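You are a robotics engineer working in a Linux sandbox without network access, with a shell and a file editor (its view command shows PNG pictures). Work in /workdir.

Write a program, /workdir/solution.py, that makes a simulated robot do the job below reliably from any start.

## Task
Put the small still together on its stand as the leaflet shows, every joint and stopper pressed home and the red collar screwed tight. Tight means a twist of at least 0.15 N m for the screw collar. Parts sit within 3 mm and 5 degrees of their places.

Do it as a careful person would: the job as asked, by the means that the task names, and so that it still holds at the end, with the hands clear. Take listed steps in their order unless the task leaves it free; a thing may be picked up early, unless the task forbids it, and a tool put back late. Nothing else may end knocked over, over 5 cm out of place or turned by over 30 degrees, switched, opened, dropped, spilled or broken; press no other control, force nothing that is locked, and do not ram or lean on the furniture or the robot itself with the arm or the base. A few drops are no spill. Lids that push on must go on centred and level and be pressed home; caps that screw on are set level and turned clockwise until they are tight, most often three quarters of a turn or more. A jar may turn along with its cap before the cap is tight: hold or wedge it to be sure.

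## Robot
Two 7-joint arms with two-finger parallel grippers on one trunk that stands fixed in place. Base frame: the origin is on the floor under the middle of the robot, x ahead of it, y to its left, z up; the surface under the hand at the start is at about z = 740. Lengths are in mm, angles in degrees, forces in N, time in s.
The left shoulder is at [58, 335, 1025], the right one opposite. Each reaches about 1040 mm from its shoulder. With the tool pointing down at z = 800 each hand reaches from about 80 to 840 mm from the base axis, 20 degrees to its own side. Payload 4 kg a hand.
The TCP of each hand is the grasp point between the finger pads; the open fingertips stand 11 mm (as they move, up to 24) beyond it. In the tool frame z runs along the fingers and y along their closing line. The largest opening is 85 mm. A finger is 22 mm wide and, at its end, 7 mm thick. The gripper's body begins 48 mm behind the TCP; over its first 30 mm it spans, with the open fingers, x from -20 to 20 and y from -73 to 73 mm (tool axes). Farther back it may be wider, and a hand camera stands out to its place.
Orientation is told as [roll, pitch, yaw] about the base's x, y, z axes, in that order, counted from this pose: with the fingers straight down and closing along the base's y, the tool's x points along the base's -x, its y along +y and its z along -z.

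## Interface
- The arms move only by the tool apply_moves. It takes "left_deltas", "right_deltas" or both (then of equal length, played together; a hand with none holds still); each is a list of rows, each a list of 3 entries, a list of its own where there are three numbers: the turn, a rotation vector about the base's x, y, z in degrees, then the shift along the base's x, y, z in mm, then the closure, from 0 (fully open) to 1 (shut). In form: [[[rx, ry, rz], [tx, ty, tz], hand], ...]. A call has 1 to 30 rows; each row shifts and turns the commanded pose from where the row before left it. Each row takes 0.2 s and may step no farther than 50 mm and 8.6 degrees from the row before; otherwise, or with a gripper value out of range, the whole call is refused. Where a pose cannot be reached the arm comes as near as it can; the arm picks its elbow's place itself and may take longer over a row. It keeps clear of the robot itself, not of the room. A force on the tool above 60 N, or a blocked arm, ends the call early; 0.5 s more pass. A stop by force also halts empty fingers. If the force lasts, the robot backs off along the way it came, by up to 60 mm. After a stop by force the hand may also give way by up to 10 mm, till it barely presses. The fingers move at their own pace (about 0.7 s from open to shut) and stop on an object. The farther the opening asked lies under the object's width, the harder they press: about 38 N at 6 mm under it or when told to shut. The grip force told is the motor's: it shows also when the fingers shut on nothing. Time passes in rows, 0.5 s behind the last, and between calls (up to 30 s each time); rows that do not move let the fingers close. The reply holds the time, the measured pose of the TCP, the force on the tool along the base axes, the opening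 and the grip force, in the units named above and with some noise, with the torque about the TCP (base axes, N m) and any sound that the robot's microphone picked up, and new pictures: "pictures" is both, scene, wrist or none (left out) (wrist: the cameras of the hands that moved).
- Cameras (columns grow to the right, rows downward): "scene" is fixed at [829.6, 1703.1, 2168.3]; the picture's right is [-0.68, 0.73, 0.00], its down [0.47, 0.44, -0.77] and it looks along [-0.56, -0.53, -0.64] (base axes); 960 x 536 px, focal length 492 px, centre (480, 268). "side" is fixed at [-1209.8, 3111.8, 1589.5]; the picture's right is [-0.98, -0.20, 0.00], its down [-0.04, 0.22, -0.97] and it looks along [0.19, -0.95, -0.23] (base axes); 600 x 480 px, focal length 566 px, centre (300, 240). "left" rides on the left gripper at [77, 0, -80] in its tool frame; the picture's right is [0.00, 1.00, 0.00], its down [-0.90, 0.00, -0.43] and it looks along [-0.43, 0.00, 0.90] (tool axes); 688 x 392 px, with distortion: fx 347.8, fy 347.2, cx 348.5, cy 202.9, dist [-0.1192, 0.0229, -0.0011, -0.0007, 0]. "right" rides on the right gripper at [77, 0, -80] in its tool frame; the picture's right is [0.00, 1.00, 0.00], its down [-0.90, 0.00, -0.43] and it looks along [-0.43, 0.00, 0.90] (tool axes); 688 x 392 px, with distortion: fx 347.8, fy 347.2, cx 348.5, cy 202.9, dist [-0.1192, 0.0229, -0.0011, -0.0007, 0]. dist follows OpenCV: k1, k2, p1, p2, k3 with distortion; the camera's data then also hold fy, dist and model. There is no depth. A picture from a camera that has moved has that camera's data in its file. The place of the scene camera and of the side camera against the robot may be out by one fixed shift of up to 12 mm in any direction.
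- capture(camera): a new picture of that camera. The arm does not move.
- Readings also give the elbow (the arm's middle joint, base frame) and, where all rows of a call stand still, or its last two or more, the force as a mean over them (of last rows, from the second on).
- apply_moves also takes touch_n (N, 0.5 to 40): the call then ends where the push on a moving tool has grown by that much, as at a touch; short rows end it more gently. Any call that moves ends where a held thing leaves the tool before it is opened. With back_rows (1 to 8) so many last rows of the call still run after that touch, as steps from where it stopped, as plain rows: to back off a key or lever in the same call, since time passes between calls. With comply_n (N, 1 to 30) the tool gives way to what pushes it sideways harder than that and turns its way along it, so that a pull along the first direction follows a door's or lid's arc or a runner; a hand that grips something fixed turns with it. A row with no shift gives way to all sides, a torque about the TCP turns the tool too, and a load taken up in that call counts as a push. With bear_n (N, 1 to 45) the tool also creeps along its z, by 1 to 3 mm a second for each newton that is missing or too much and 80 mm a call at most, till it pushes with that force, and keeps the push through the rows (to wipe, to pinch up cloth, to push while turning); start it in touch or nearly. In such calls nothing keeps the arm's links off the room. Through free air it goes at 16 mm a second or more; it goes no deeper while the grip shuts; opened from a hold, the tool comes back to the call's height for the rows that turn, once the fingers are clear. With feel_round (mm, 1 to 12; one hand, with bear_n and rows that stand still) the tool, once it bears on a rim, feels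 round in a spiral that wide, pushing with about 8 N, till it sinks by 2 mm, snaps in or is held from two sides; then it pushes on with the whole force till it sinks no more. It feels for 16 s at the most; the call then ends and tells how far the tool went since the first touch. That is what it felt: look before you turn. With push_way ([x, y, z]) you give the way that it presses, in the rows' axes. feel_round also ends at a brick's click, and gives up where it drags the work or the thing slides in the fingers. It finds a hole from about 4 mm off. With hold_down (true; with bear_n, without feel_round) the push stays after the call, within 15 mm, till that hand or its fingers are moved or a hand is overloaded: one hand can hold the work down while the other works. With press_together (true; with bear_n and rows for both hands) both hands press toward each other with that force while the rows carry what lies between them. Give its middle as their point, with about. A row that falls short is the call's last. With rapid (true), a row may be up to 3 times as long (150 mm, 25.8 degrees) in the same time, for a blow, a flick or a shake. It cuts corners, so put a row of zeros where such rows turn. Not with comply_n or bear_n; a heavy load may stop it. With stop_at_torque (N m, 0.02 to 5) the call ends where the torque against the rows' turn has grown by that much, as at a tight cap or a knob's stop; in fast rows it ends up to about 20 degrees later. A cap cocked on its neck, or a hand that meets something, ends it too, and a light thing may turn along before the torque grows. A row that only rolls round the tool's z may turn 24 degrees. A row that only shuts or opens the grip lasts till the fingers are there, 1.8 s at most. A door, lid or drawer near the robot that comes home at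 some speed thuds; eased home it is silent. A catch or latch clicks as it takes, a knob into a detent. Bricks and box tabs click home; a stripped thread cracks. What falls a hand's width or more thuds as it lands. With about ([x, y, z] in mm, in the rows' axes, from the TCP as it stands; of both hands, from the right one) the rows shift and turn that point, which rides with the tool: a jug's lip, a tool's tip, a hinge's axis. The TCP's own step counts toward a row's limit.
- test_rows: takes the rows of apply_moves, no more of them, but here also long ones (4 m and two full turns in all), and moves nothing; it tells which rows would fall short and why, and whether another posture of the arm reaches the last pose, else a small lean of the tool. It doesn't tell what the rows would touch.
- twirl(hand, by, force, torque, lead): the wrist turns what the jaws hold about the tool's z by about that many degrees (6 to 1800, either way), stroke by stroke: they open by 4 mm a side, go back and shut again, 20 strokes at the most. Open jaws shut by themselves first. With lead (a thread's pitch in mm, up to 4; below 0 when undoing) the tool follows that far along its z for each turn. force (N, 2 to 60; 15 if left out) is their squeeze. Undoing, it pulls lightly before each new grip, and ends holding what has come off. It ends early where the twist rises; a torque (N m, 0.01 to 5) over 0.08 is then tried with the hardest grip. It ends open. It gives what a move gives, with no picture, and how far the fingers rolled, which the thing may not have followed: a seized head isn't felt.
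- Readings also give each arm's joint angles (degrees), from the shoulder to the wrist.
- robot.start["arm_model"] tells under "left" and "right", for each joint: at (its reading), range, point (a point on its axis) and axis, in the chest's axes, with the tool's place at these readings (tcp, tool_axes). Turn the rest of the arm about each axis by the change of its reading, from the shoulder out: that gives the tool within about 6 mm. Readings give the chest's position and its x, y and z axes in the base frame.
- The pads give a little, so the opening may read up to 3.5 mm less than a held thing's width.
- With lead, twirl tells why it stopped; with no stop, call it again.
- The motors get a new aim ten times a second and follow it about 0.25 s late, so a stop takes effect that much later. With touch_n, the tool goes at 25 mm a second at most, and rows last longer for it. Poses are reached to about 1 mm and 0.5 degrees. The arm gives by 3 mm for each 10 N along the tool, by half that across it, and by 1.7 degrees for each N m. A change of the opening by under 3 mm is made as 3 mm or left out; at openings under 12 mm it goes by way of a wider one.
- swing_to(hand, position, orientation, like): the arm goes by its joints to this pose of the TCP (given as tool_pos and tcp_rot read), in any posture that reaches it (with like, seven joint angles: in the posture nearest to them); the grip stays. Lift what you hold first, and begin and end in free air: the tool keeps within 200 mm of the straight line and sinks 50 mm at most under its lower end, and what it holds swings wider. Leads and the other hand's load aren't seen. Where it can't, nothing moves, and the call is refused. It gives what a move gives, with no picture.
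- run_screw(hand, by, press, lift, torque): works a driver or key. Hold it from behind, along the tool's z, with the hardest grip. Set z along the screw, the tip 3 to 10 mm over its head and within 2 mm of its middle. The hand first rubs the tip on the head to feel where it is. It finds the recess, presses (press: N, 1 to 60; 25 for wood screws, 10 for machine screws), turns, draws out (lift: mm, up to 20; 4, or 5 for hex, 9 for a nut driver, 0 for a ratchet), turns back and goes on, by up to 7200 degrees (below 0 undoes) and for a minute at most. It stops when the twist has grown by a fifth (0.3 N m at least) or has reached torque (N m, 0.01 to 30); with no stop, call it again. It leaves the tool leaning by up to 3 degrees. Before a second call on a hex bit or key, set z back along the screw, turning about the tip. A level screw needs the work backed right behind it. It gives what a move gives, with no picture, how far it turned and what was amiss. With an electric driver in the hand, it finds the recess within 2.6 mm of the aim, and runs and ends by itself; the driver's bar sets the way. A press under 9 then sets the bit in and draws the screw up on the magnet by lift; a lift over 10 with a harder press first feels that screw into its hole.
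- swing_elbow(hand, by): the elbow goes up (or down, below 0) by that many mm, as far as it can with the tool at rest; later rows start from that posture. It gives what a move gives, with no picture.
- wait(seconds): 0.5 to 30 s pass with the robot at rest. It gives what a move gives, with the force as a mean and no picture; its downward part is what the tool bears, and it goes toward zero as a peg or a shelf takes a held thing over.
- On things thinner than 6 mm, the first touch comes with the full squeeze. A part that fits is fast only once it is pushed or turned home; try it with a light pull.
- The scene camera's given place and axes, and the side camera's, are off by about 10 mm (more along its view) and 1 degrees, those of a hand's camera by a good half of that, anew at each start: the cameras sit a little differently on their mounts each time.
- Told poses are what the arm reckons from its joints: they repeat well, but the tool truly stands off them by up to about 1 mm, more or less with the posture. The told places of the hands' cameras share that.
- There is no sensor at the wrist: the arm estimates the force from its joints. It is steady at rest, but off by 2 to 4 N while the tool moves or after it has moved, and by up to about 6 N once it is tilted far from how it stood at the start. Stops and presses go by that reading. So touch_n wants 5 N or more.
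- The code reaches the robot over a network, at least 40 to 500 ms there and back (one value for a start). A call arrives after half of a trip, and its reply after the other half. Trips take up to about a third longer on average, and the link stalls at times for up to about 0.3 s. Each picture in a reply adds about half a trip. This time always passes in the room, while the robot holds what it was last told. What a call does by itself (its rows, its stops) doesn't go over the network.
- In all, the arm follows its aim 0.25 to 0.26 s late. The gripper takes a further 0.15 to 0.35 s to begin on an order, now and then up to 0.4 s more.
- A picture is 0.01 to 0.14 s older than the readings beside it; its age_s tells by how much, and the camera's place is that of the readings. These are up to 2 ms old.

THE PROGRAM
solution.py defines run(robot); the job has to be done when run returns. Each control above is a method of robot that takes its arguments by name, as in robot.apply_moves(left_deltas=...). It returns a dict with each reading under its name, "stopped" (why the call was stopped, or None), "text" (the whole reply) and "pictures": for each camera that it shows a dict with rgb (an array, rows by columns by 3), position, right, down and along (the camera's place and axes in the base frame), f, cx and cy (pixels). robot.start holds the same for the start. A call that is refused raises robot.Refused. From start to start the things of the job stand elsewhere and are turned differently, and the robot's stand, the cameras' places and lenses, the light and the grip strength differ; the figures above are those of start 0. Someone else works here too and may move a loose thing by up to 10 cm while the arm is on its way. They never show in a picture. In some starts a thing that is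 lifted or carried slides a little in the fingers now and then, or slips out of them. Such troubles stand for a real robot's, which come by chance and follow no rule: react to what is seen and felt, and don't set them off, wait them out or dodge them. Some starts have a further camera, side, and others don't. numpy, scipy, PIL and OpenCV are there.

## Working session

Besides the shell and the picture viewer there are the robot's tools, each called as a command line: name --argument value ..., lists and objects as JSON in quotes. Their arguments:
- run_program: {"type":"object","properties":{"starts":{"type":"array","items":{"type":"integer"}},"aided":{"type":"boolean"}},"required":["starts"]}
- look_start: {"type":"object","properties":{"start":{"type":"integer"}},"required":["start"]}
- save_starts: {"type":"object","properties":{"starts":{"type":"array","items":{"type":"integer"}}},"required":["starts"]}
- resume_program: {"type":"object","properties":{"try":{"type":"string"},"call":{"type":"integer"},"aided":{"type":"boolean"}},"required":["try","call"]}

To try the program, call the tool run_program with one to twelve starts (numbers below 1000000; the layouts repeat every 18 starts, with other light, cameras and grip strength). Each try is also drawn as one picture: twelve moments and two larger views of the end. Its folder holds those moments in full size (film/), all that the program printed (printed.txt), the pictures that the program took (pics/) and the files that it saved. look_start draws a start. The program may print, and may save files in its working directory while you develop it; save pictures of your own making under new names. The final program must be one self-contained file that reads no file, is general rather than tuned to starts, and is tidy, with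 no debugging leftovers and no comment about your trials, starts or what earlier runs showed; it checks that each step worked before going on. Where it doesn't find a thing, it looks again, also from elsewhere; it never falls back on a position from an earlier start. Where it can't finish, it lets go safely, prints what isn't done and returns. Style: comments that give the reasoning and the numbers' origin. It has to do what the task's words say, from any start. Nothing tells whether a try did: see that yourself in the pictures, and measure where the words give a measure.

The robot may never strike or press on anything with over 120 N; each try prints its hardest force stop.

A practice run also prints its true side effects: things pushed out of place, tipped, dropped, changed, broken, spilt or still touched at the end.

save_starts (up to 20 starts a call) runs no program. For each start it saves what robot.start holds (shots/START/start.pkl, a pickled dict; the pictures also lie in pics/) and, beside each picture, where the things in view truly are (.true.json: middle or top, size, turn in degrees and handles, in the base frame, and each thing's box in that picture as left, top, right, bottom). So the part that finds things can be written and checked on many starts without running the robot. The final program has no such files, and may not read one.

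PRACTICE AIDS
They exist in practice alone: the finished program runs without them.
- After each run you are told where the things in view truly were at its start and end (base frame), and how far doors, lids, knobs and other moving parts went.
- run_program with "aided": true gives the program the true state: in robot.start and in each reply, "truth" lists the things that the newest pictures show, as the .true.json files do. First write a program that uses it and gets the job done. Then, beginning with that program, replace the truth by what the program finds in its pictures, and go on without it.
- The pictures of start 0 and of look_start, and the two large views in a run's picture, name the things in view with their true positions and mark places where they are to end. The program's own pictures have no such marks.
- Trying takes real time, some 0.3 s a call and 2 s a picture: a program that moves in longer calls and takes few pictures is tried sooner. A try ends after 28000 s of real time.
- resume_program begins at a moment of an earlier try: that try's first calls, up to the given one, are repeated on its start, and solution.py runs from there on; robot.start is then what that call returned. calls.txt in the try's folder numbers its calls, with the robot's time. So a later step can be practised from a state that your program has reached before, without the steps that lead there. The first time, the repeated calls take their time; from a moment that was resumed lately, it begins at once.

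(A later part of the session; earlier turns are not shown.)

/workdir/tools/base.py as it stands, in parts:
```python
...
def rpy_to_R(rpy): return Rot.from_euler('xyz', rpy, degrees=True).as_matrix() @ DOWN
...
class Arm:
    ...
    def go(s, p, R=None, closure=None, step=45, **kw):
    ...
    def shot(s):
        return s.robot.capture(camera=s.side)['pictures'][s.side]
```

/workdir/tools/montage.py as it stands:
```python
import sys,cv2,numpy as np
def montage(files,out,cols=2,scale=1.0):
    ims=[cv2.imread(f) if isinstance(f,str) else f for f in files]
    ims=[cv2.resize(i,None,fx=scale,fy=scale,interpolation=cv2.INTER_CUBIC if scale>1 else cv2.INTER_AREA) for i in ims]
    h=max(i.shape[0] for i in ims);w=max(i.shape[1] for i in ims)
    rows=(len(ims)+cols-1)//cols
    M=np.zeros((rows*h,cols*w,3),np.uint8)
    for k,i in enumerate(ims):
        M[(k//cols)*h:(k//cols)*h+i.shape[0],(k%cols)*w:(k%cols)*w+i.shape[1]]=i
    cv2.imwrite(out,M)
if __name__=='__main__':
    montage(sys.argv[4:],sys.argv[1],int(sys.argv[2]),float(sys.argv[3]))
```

View /workdir/tmp/m.png

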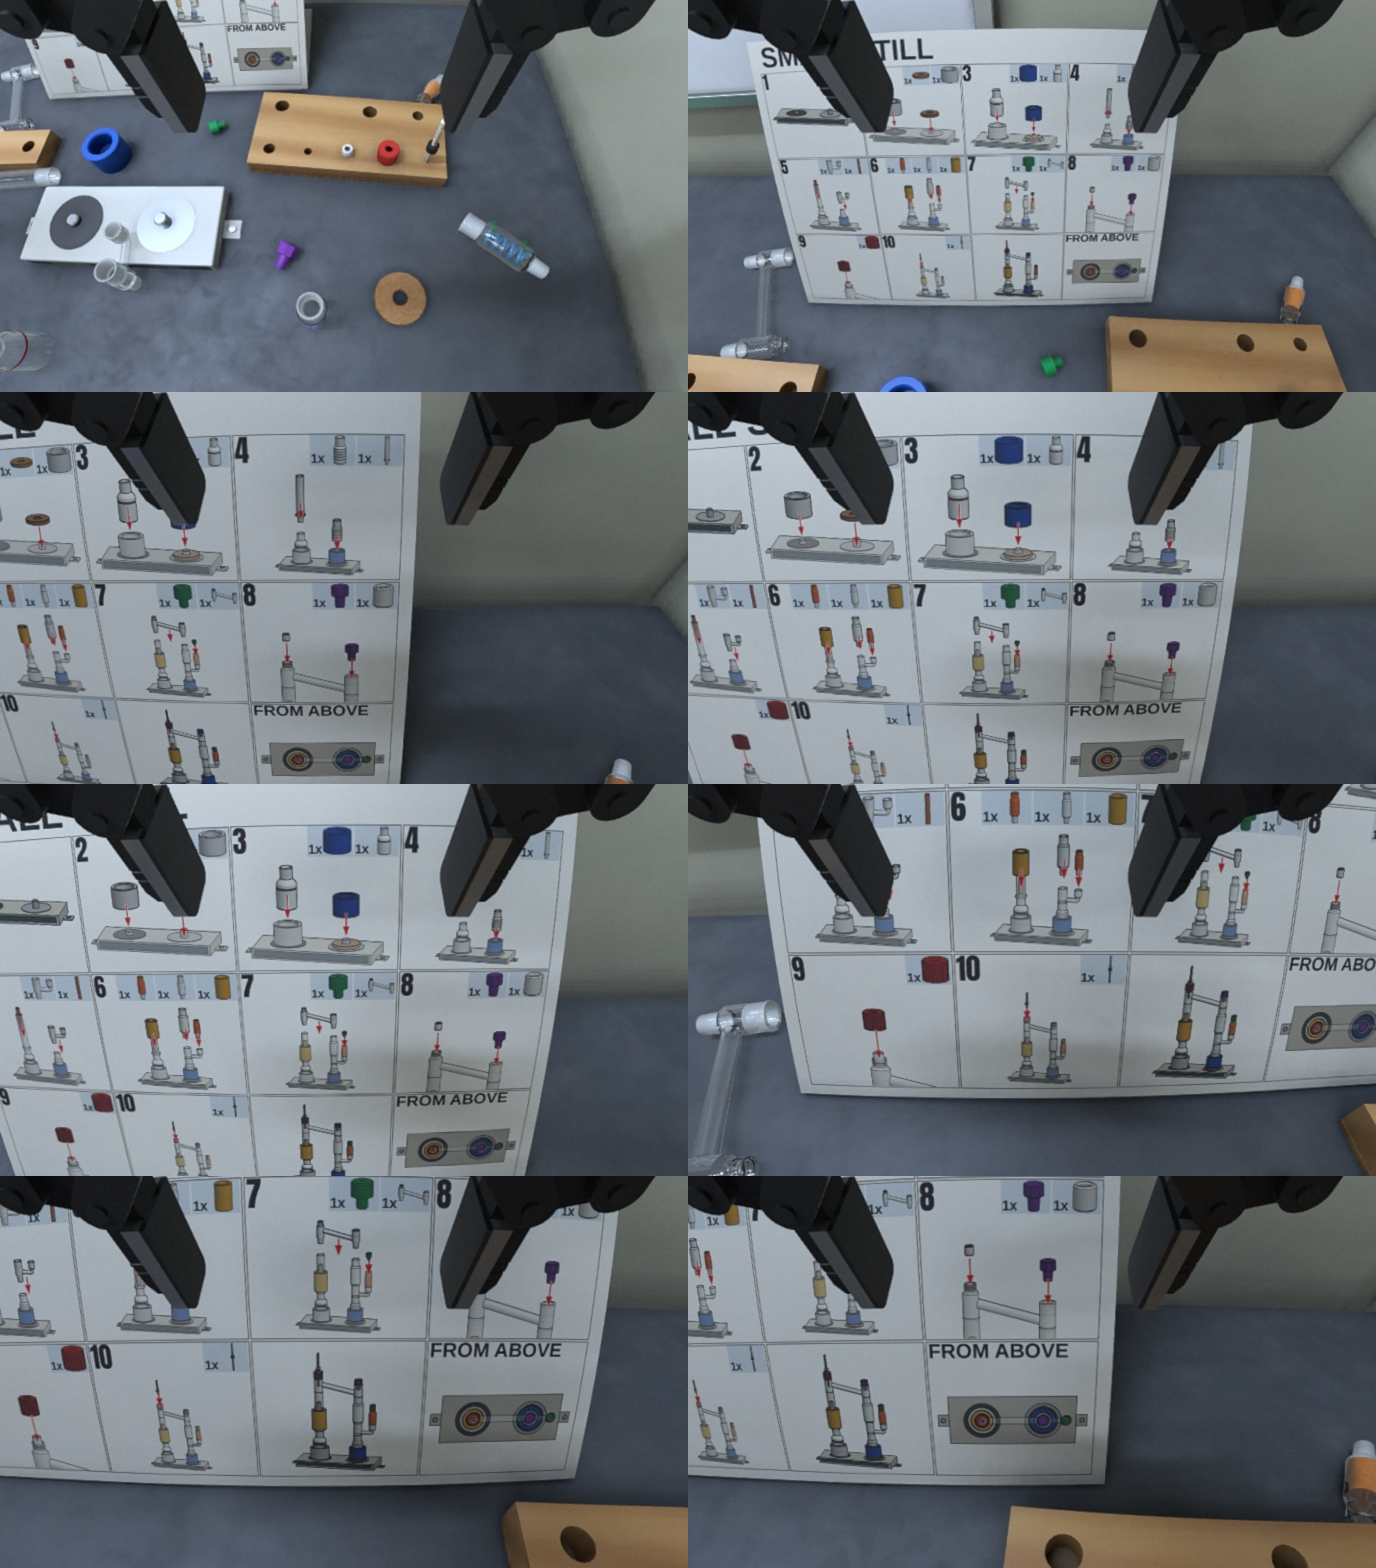

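```bash
cd /workdir; cat tools/base.py > solution.py; cat >> solution.py <<'EOF'

def run(robot):
    L, Rr = Arm(robot,'left'), Arm(robot,'right')
    L.go([450,450,1050])
    r=Rr.go([700,-50,1080], rpy_to_R([0,-15,0]))
    r=robot.capture(camera='right'); print(r['truth']); print(r.keys())
    R=rpy_to_R([0,-45,0])
    # leaflet plane through (858,5,873), leaning back about 20 deg
    up=np.array([math.sin(math.radians(20)),0,math.cos(math.radians(20))]); n=np.array([-up[2],0,up[0]])
    for j,v in enumerate((85,0,-75)):
        ys=(-135,-45,45,135)
        for y in (ys if j%2==0 else ys[::-1]):
            c=np.array([858,5+y,873])+up*v+n*150
            p=c-R@np.array([77,0,-80])
            r=Rr.go(p,R); Rr.shot(); print(p,Rr.p)
EOF
```

```text
(no output)
```

run_program --starts '[0]' --aided true

```text
start 0: the program ran to its end; ended at 22 s after 27 calls; force stops 0; side effects: none; picture: runs/003_start0/film.png
truly, at the start (base frame, mm): heating block middle [490.0, 261.0, 760.0], turned -61.0 degrees; boiling flask middle [394.0, 89.0, 781.0], turned -167.0 degrees; copper gauze roll middle [655.0, 357.0, 788.0], turned -90.0 degrees; lagging sleeve middle [445.0, 388.0, 772.0], turned -128.0 degrees; cork mat middle [464.0, -322.0, 744.0], turned 90.0 degrees; cooling block middle [649.0, 62.0, 759.0], turned -50.0 degrees; graduated receiver middle [448.0, -227.0, 774.0], turned -18.0 degrees; sealing bush middle [637.0, -264.0, 773.0], turned -95.0 degrees; stem thermometer middle [629.0, -363.0, 796.0], turned -95.0 degrees; fractionating column middle [607.0, 213.0, 755.0], turned -85.0 degrees; vent adaptor middle [498.0, -10.0, 770.0], turned 8.0 degrees; coil condenser middle [524.0, -450.0, 753.0], turned -36.0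 degrees; drying tube middle [757.0, -388.0, 751.0], turned -37.0 degrees; vent plug middle [694.0, -84.0, 749.0], turned -67.0 degrees; still bridge middle [756.0, 270.0, 752.0], turned 11.0 degrees; screw collar middle [633.0, -314.0, 777.0], turned -95.0 degrees
truly, at the end (base frame, mm): heating block middle [490.0, 261.0, 760.0], turned -61.0 degrees; boiling flask middle [394.0, 89.0, 781.0], turned -167.0 degrees; copper gauze roll middle [655.0, 357.0, 788.0], turned -90.0 degrees; lagging sleeve middle [445.0, 388.0, 772.0], turned -128.0 degrees; cooling block middle [649.0, 62.0, 759.0], turned -50.0 degrees; graduated receiver middle [448.0, -227.0, 774.0], turned -18.0 degrees; stem thermometer middle [629.0, -363.0, 796.0], turned -95.0 degrees; fractionating column middle [607.0, 213.0, 755.0], turned -85.0 degrees; vent adaptor middle [498.0, -10.0, 770.0], turned 8.0 degrees; coil condenser middle [524.0, -450.0, 753.0], turned -36.0 degrees; drying tube middle [757.0, -388.0, 751.0], turned -37.0 degrees; vent plug middle [694.0, -84.0, 749.0], turned -67.0 degrees; still bridge middle [756.0, 270.0, 752.0], turned 11.0 degrees; screw collar middle [633.0, -314.0, 777.0], turned -95.0 degrees; joint stopper middle [511.0, -192.0, 751.0], turned 154.0 degrees; leaflet middle [858.0, 5.0, 873.0], turned -89.0 degrees
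], 'size': [58.0, 58.0, 8.0], 'yaw': 90.0, 'tilt': 0, 'foot_top_z': [740.0, 748.0]}, {'name': 'cooling block', 'centre': [649.0, 62.0, 759.0], 'size': [52.0, 52.0, 38.0], 'yaw': -50.0, 'tilt': 0, 'foot_top_z': [740.0, 778.0]}, {'name': 'graduated receiver', 'centre': [448.0, -227.0, 774.0], 'size': [32.0, 32.0, 68.0], 'yaw': -18.0, 'tilt': 0, 'foot_top_z': [740.0, 808.0]}, {'name': 'stem thermometer', 'centre': [629.0, -363.0, 796.0], 'size': [14.0, 14.0, 104.0], 'yaw': -95.0, 'tilt': 0, 'foot_top_z': [744.0, 848.0]}, {'name': 'fractionating column', 'centre': [607.0, 213.0, 755.0], 'size': [33.0, 33.0, 151.0], 'yaw': -85.0, 'tilt': 92, 'foot_top_z': [736.0, 774.0]}, {'name': 'vent adaptor', 'centre': [498.0, -10.0, 770.0], 'size': [67.0, 24.0, 61.0], 'yaw': 8.0, 'tilt': 2, 'foot_top_z': [738.0, 802.0]}, {'name': 'coil condenser', 'centre': [524.0, -450.0, 753.0], 'size': [32.0, 46.0, 109.0], 'yaw': -36.0, 'tilt': 90, 'foot_top_z': [729.0, 777.0]}, {'name': 'drying tube', 'centre': [757.0, -388.0, 751.0], 'size': [22.0, 22.0, 69.0], 'yaw': -37.0, 'tilt': 90, 'foot_top_z': [740.0, 762.0]}, {'name': 'vent plug', 'centre': [694.0, -84.0, 749.0], 'size': [18.0, 18.0, 22.0], 'yaw': -67.0, 'tilt': 90, 'foot_top_z': [740.0, 758.0]}, {'name': 'still bridge', 'centre': [756.0, 270.0, 752.0], 'size': [144.0, 24.0, 80.0], 'yaw': 11.0, 'tilt': 90, 'foot_top_z': [740.0, 764.0]}, {'name': 'screw collar', 'centre': [633.0, -314.0, 777.0], 'size': [26.0, 26.0, 21.0], 'yaw': -95.0, 'tilt': 0, 'foot_top_z': [766.0, 787.0]}, {'name': 'leaflet', 'centre': [858.0, 5.0, 873.0], 'size': [420.0, 193.0, 265.0], 'yaw': -89.0, 'tilt': 0, 'foot_top_z': [740.0, 1005.0]}]
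dict_keys(['stopped', 'text', 'taken', 'truth', 'pictures'])
[ 857.13358371 -130.         1002.05557392] [ 855.9 -130.5 1003.5]
[ 857.13358371  -40.         1002.05557392] [ 857.3  -40.6 1001.1]
[ 857.13358371   50.         1002.05557392] [ 857.2   51.  1001.4]
[ 857.13358371  140.         1002.05557392] [ 855.8   84.7 1001.8]
[828.06187153 140.         922.18170116] [828.5 140.4 922.7]
[828.06187153  50.         922.18170116] [827.8  50.7 921.9]
[828.06187153 -40.         922.18170116] [828.4 -40.5 922.1]
[ 828.06187153 -130.          922.18170116] [ 828.7 -130.3  922.1]
[ 802.41036078 -130.          851.7047546 ] [ 802.  -129.2  852.4]
[802.41036078 -40.         851.7047546 ] [803.  -41.6 850.9]
[802.41036078  50.         851.7047546 ] [802.5  49.6 851.8]
[802.41036078 140.         851.7047546 ] [802.1 140.2 853.8]
```

```bash
cd /workdir; python3 - <<'EOF'
import cv2,glob,sys
sys.path.insert(0,'tools')
from montage import montage
fs=sorted(glob.glob('runs/003_start0/pics/*right.png'))[2:]
print(fs)
ims=[cv2.rotate(cv2.imread(f),cv2.ROTATE_180) for f in fs]
montage([ims[i] for i in (3,2,1,0)],'tmp/m1.png',2,1.3)
montage([ims[i] for i in (4,5,6,7)],'tmp/m2.png',2,1.3)
montage([ims[i] for i in (11,10,9,8)],'tmp/m3.png',2,1.3)
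EOF
```

```text
['runs/003_start0/pics/006_right.png', 'runs/003_start0/pics/008_right.png', 'runs/003_start0/pics/010_right.png', 'runs/003_start0/pics/012_right.png', 'runs/003_start0/pics/015_right.png', 'runs/003_start0/pics/017_right.png', 'runs/003_start0/pics/019_right.png', 'runs/003_start0/pics/022_right.png', 'runs/003_start0/pics/024_right.png', 'runs/003_start0/pics/026_right.png', 'runs/003_start0/pics/028_right.png', 'runs/003_start0/pics/031_right.png']
```

View /workdir/tmp/m1.png

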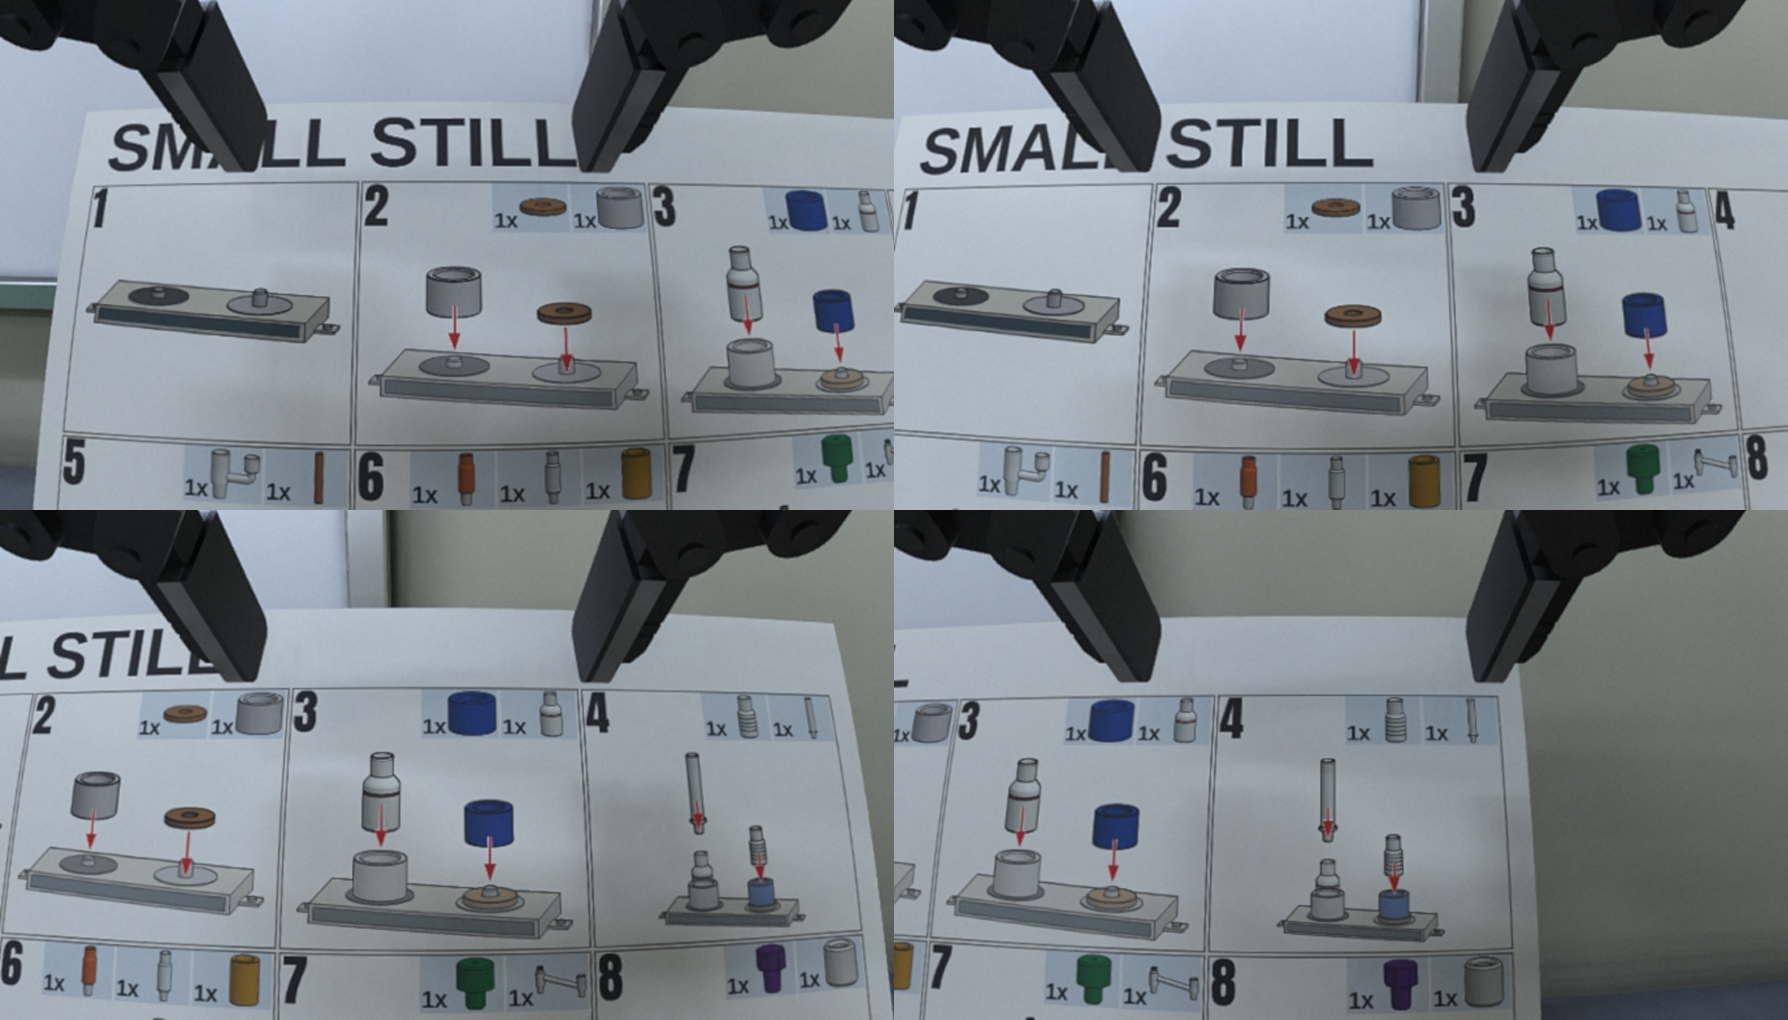

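View /workdir/tmp/m2.png

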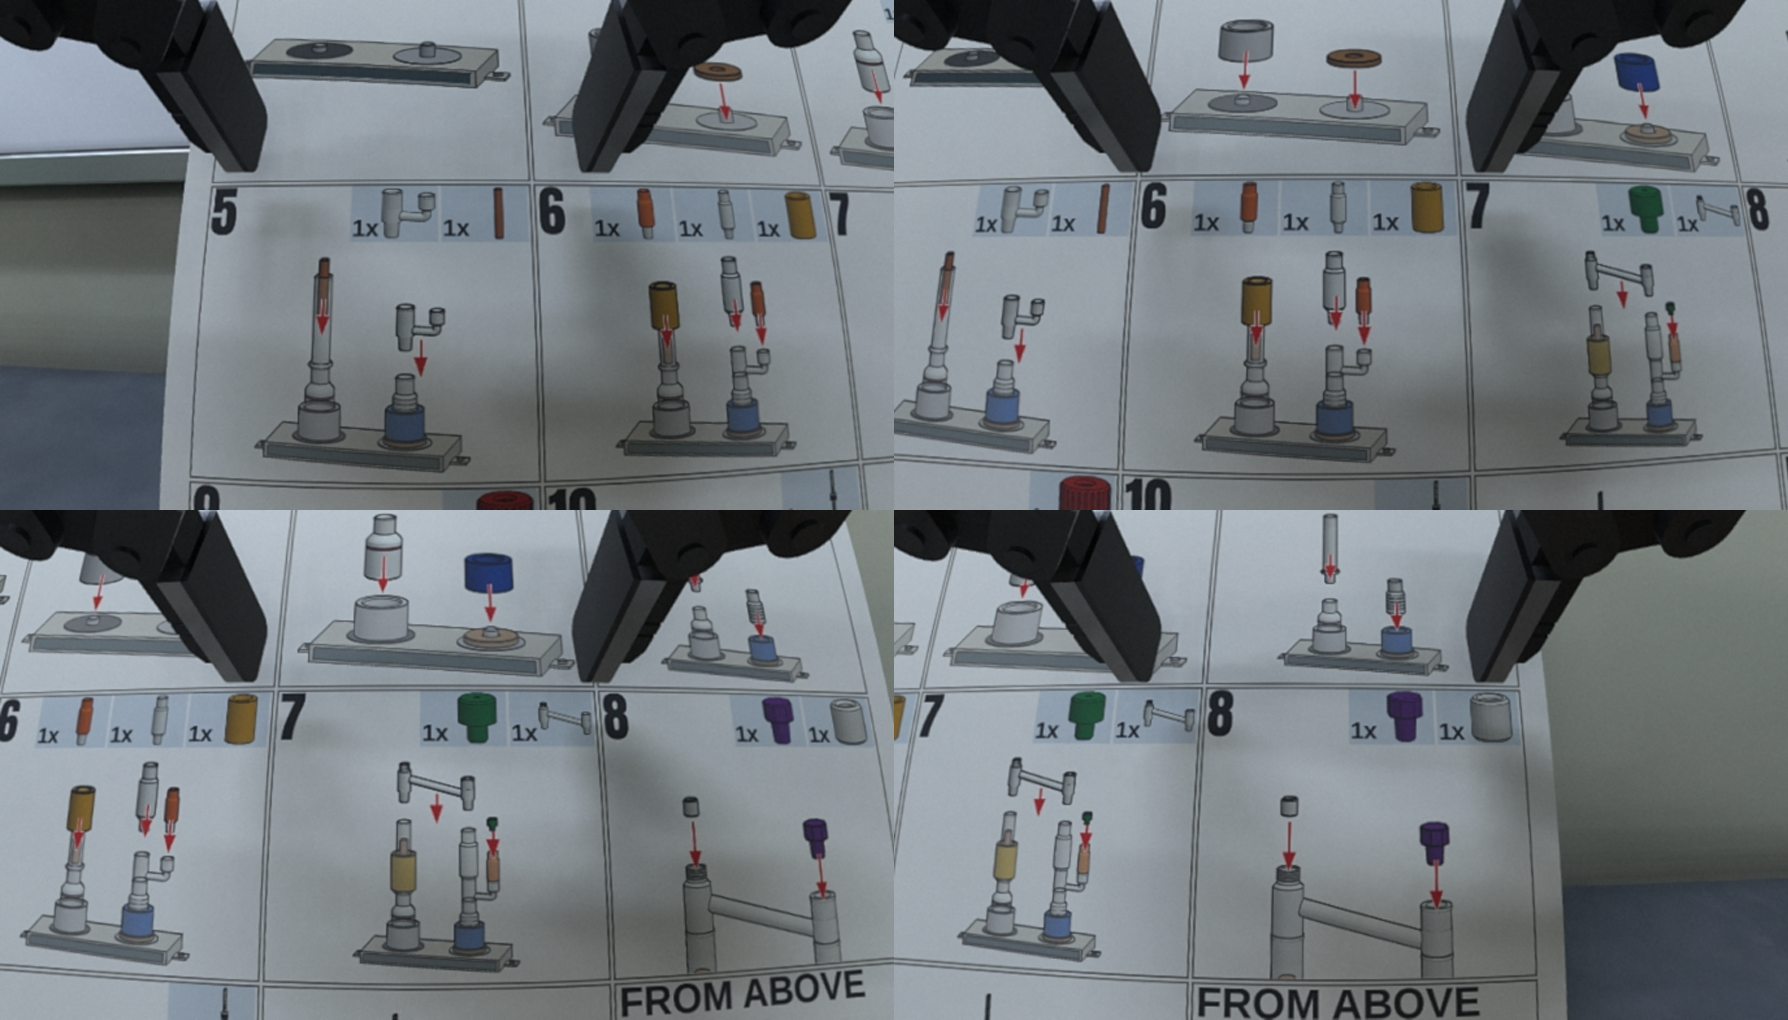

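View /workdir/tmp/m3.png

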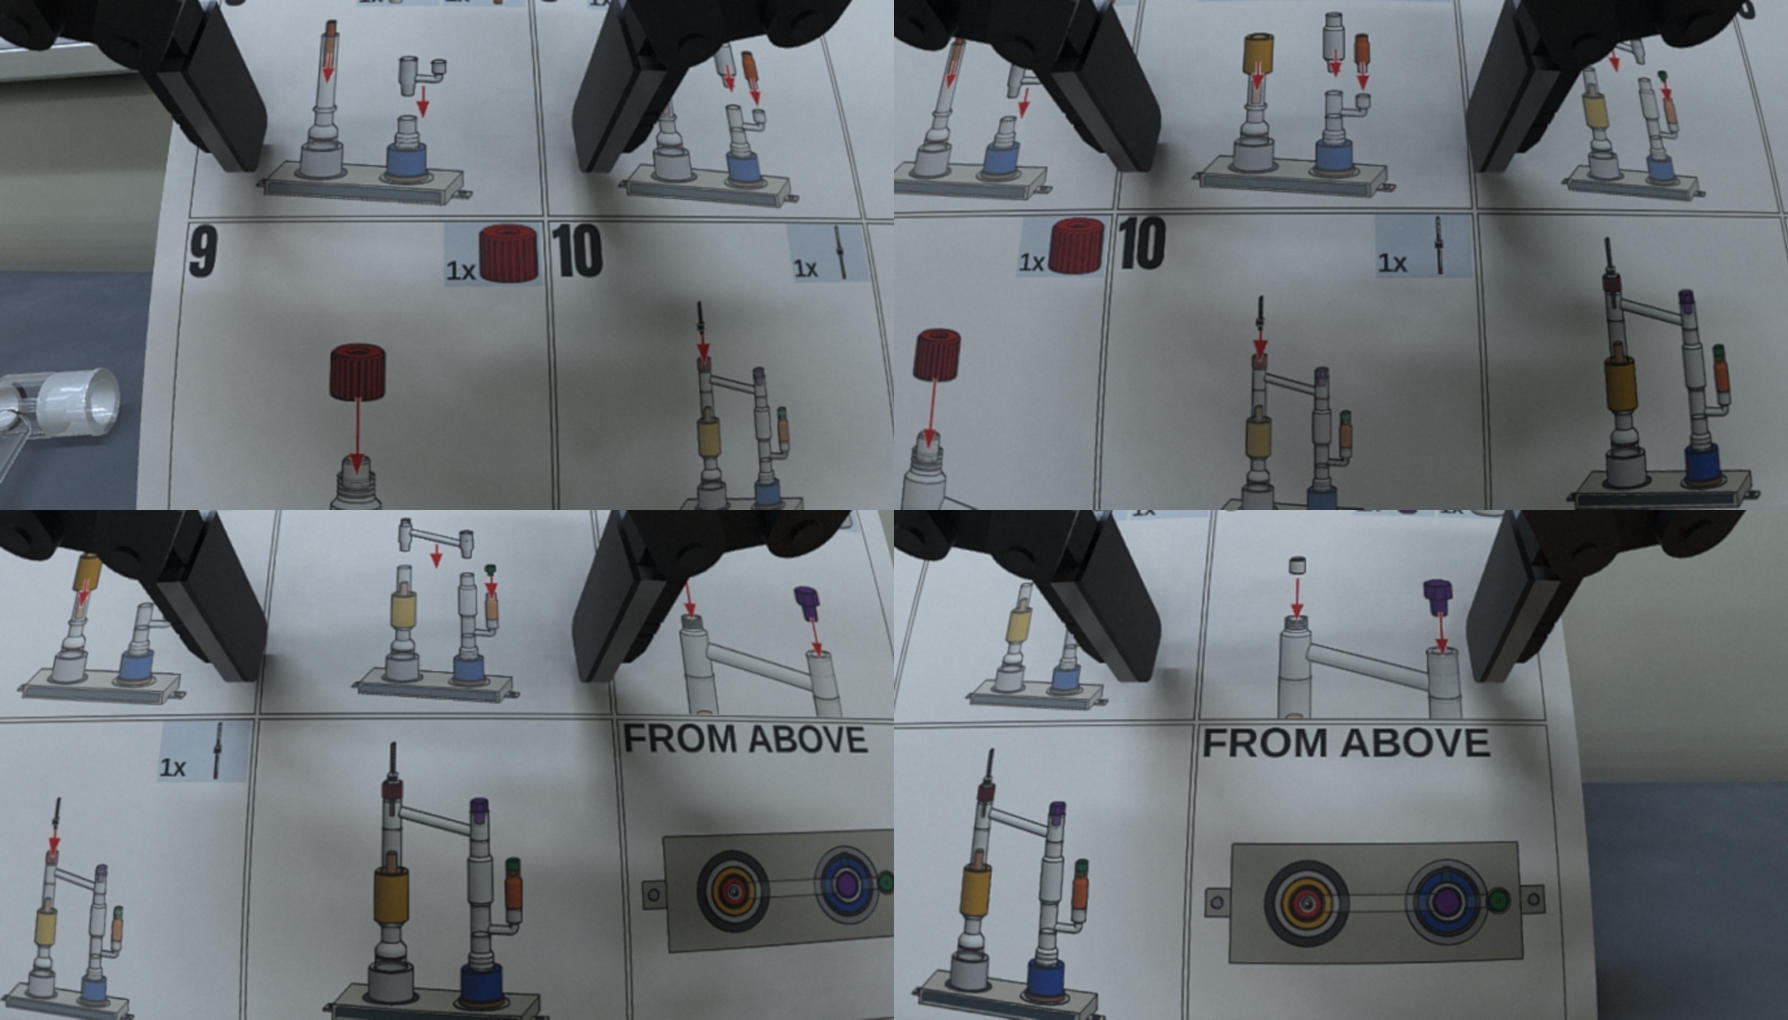

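```bash
cd /workdir; python3 - <<'EOF'
import json,glob,pickle
import numpy as np
T={}
for s in range(18):
    th={}
    for f in glob.glob(f'/workdir/shots/{s}/pics/*.true.json'):
        for t in json.load(open(f))['things']: th[t['name']]=t
    T[s]=th
names=sorted({n for s in T for n in T[s]})
for n in names:
    c=np.array([T[s][n]['centre'] for s in T if n in T[s]])
    print(n,len(c),c.min(0),c.max(0),'z/tilt',[(int(T[s][n]['centre'][2]),T[s][n]['tilt']) for s in T if n in T[s]] if np.ptp(c[:,2])>0 else '')
for s in range(18):
    d=pickle.load(open(f'shots/{s}/start.pkl','rb'))
    print(s,d['left_tool_pos'],d['left_tcp_rot'],d['right_tool_pos'],d['right_tcp_rot'],d['chest position'],list(d['pictures']),d['pictures']['left']['f'],d['pictures']['left']['dist'],d['pictures']['left']['rgb'].shape)
EOF
python3 - <<'EOF'
import cv2,glob,sys
sys.path.insert(0,'/workdir/tools')
from montage import montage
montage([f'/workdir/shots/{s}/pics/000_{c}.png' for s in range(5,18) for c in ('right','left')],'/workdir/tmp/m.png',4,0.7)
im=cv2.rotate(cv2.imread('/workdir/runs/003_start0/pics/022_right.png'),cv2.ROTATE_180)
im=cv2.rotate(cv2.imread('/workdir/runs/003_start0/pics/024_right.png'),cv2.ROTATE_180)
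c=im[170:392,10:520].astype(float); c=np.clip(c*2,0,255).astype('uint8') if (np:=__import__('numpy')) else 0
cv2.imwrite('/workdir/tmp/m1.png',cv2.resize(c,None,fx=3,fy=3,interpolation=cv2.INTER_CUBIC))
EOF
```

```text
boiling flask 18 [394. -51. 781.] [733. 537. 781.] z/tilt 
coil condenser 18 [ 384. -488.  753.] [881. -83. 794.] z/tilt [(753, 90), (753, 90), (753, 90), (753, 90), (794, 0), (754, 90), (753, 90), (753, 90), (794, 0), (753, 90), (753, 90), (753, 90), (753, 90), (794, 0), (753, 90), (753, 90), (765, 79), (753, 90)]
cooling block 18 [ 374. -549.  759.] [823.  62. 759.] z/tilt 
copper gauze roll 18 [626. 257. 788.] [754. 477. 788.] z/tilt 
cork mat 18 [ 370. -581.  744.] [803.  56. 744.] z/tilt 
drying tube 18 [ 460. -437.  751.] [809. -91. 751.] z/tilt 
fractionating column 18 [390.  14. 755.] [806. 477. 755.] z/tilt 
graduated receiver 18 [ 431. -535.  774.] [890.  62. 774.] z/tilt 
heating block 18 [ 354. -107.  760.] [746. 579. 760.] z/tilt 
lagging sleeve 18 [371. 105. 772.] [925. 571. 772.] z/tilt 
screw collar 18 [ 596. -433.  777.] [ 723. -224.  777.] z/tilt 
sealing bush 18 [ 589. -383.  773.] [ 722. -174.  773.] z/tilt 
stem thermometer 18 [ 602. -483.  796.] [ 723. -274.  796.] z/tilt 
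still bridge 18 [332.  -3. 752.] [803. 497. 777.] z/tilt [(752, 90), (752, 90), (752, 90), (752, 90), (752, 90), (777, 3), (752, 90), (752, 90), (752, 90), (752, 90), (752, 90), (752, 90), (752, 90), (752, 90), (752, 90), (752, 90), (752, 90), (777, 3)]
vent adaptor 18 [ 368. -578.  751.] [870. 118. 770.] z/tilt [(770, 2), (751, 90), (751, 90), (751, 90), (751, 90), (751, 90), (751, 90), (751, 90), (751, 90), (770, 3), (760, 29), (751, 90), (751, 90), (751, 90), (751, 90), (751, 90), (751, 90), (751, 90)]
vent plug 18 [ 402. -477.  749.] [792. 138. 757.] z/tilt [(749, 90), (757, 90), (749, 90), (749, 90), (749, 90), (749, 90), (749, 90), (749, 90), (757, 90), (749, 90), (749, 90), (749, 90), (749, 90), (749, 90), (749, 90), (749, 90), (749, 90), (749, 90)]
0 [536.6, 279.6, 992.3] [0.0, 0.0, 0.1] [483.7, -247.3, 1054.3] [0.1, -0.1, 0.0] [-0.1, 0.1, 1024.8] ['scene', 'right', 'left', 'side'] 347.8 [-0.1192  0.0229 -0.0011 -0.0007  0.    ] (392, 688, 3)
1 [469.1, 273.2, 1030.3] [-0.2, 0.2, -0.2] [443.5, -122.6, 1084.8] [0.0, 0.0, 0.0] [-0.0, -0.1, 1024.8] ['scene', 'right', 'left', 'side'] 347.8 [-0.1192  0.0229 -0.0011 -0.0007  0.    ] (392, 688, 3)
2 [503.5, 204.8, 1042.2] [0.0, 0.0, 0.1] [511.9, -180.8, 1014.0] [0.0, -0.1, 0.1] [0.1, -0.2, 1024.8] ['scene', 'right', 'left', 'side'] 347.8 [-0.1192  0.0229 -0.0011 -0.0007  0.    ] (392, 688, 3)
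3 [450.5, 92.6, 1098.0] [0.0, 0.0, 0.0] [503.9, -297.9, 996.7] [0.0, 0.0, 0.0] [0.1, -0.1, 1025.0] ['scene', 'right', 'left', 'side'] 347.8 [-0.1192  0.0229 -0.0011 -0.0007  0.    ] (392, 688, 3)
4 [493.9, 226.3, 1005.3] [0.0, 0.0, 0.0] [445.0, -115.5, 1064.9] [0.0, 0.0, 0.0] [0.1, -0.0, 1024.8] ['scene', 'right', 'left', 'side'] 347.8 [-0.1192  0.0229 -0.0011 -0.0007  0.    ] (392, 688, 3)
5 [432.9, 155.3, 1083.4] [0.0, 0.0, 0.0] [482.8, -248.7, 1050.5] [0.1, 0.0, 0.0] [0.1, 0.1, 1024.8] ['scene', 'right', 'left', 'side'] 347.8 [-0.1192  0.0229 -0.0011 -0.0007  0.    ] (392, 688, 3)
6 [497.1, 220.0, 1058.6] [0.0, 0.0, 0.0] [473.2, -267.0, 1021.5] [0.0, 0.0, 0.0] [-0.0, 0.0, 1024.9] ['scene', 'right', 'left', 'side'] 347.8 [-0.1192  0.0229 -0.0011 -0.0007  0.    ] (392, 688, 3)
7 [423.2, 180.1, 1095.4] [0.0, 0.0, 0.0] [425.2, -177.1, 1087.3] [0.0, -0.1, 0.1] [-0.0, 0.0, 1024.7] ['scene', 'right', 'left', 'side'] 347.8 [-0.1192  0.0229 -0.0011 -0.0007  0.    ] (392, 688, 3)
8 [429.7, 163.5, 1077.0] [0.0, 0.0, 0.0] [507.0, -194.3, 1031.8] [0.0, 0.1, 0.0] [0.1, -0.1, 1024.8] ['scene', 'right', 'left', 'side'] 347.8 [-0.1192  0.0229 -0.0011 -0.0007  0.    ] (392, 688, 3)
9 [415.4, 196.5, 1079.6] [0.0, 0.0, 0.0] [478.5, -258.2, 1067.9] [0.1, 0.0, 0.0] [0.2, -0.0, 1024.6] ['scene', 'right', 'left', 'side'] 347.8 [-0.1192  0.0229 -0.0011 -0.0007  0.    ] (392, 688, 3)
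10 [442.2, 124.2, 1061.2] [0.0, 0.0, 0.0] [537.8, -321.8, 998.3] [0.0, 0.0, 0.1] [-0.0, -0.0, 1024.8] ['scene', 'right', 'left', 'side'] 347.8 [-0.1192  0.0229 -0.0011 -0.0007  0.    ] (392, 688, 3)
11 [503.8, 204.5, 1041.5] [0.0, 0.0, 0.1] [479.2, -257.0, 1047.7] [0.1, 0.0, 0.0] [-0.2, 0.2, 1024.9] ['scene', 'right', 'left', 'side'] 347.8 [-0.1192  0.0229 -0.0011 -0.0007  0.    ] (392, 688, 3)
12 [441.0, 129.5, 1097.9] [0.0, 0.0, 0.1] [560.2, -384.5, 1012.3] [0.0, 0.0, 0.1] [-0.1, 0.1, 1025.0] ['scene', 'right', 'left', 'side'] 347.8 [-0.1192  0.0229 -0.0011 -0.0007  0.    ] (392, 688, 3)
13 [426.9, 171.6, 1067.7] [0.0, 0.0, 0.0] [489.2, -235.5, 1056.2] [0.0, 0.0, 0.0] [0.1, 0.0, 1024.6] ['scene', 'right', 'left', 'side'] 347.8 [-0.1192  0.0229 -0.0011 -0.0007  0.    ] (392, 688, 3)
14 [440.8, 131.0, 1054.2] [0.0, 0.0, 0.0] [512.2, -364.9, 1041.8] [0.0, 0.0, 0.0] [0.1, -0.1, 1024.9] ['scene', 'right', 'left', 'side'] 347.8 [-0.1192  0.0229 -0.0011 -0.0007  0.    ] (392, 688, 3)
15 [422.8, 181.8, 1078.7] [0.0, 0.0, 0.1] [472.5, -268.6, 1088.8] [0.0, -0.1, 0.1] [-0.1, 0.0, 1025.0] ['scene', 'right', 'left', 'side'] 347.8 [-0.1192  0.0229 -0.0011 -0.0007  0.    ] (392, 688, 3)
16 [521.6, 329.9, 1015.6] [0.0, -0.1, 0.1] [504.7, -201.7, 1019.4] [0.0, 0.0, 0.1] [-0.1, 0.1, 1024.7] ['scene', 'right', 'left', 'side'] 347.8 [-0.1192  0.0229 -0.0011 -0.0007  0.    ] (392, 688, 3)
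17 [459.5, 291.1, 1097.5] [0.0, -0.1, 0.1] [437.6, -141.1, 1068.5] [0.1, -0.1, 0.0] [-0.0, -0.1, 1025.0] ['scene', 'right', 'left', 'side'] 347.8 [-0.1192  0.0229 -0.0011 -0.0007  0.    ] (392, 688, 3)
```

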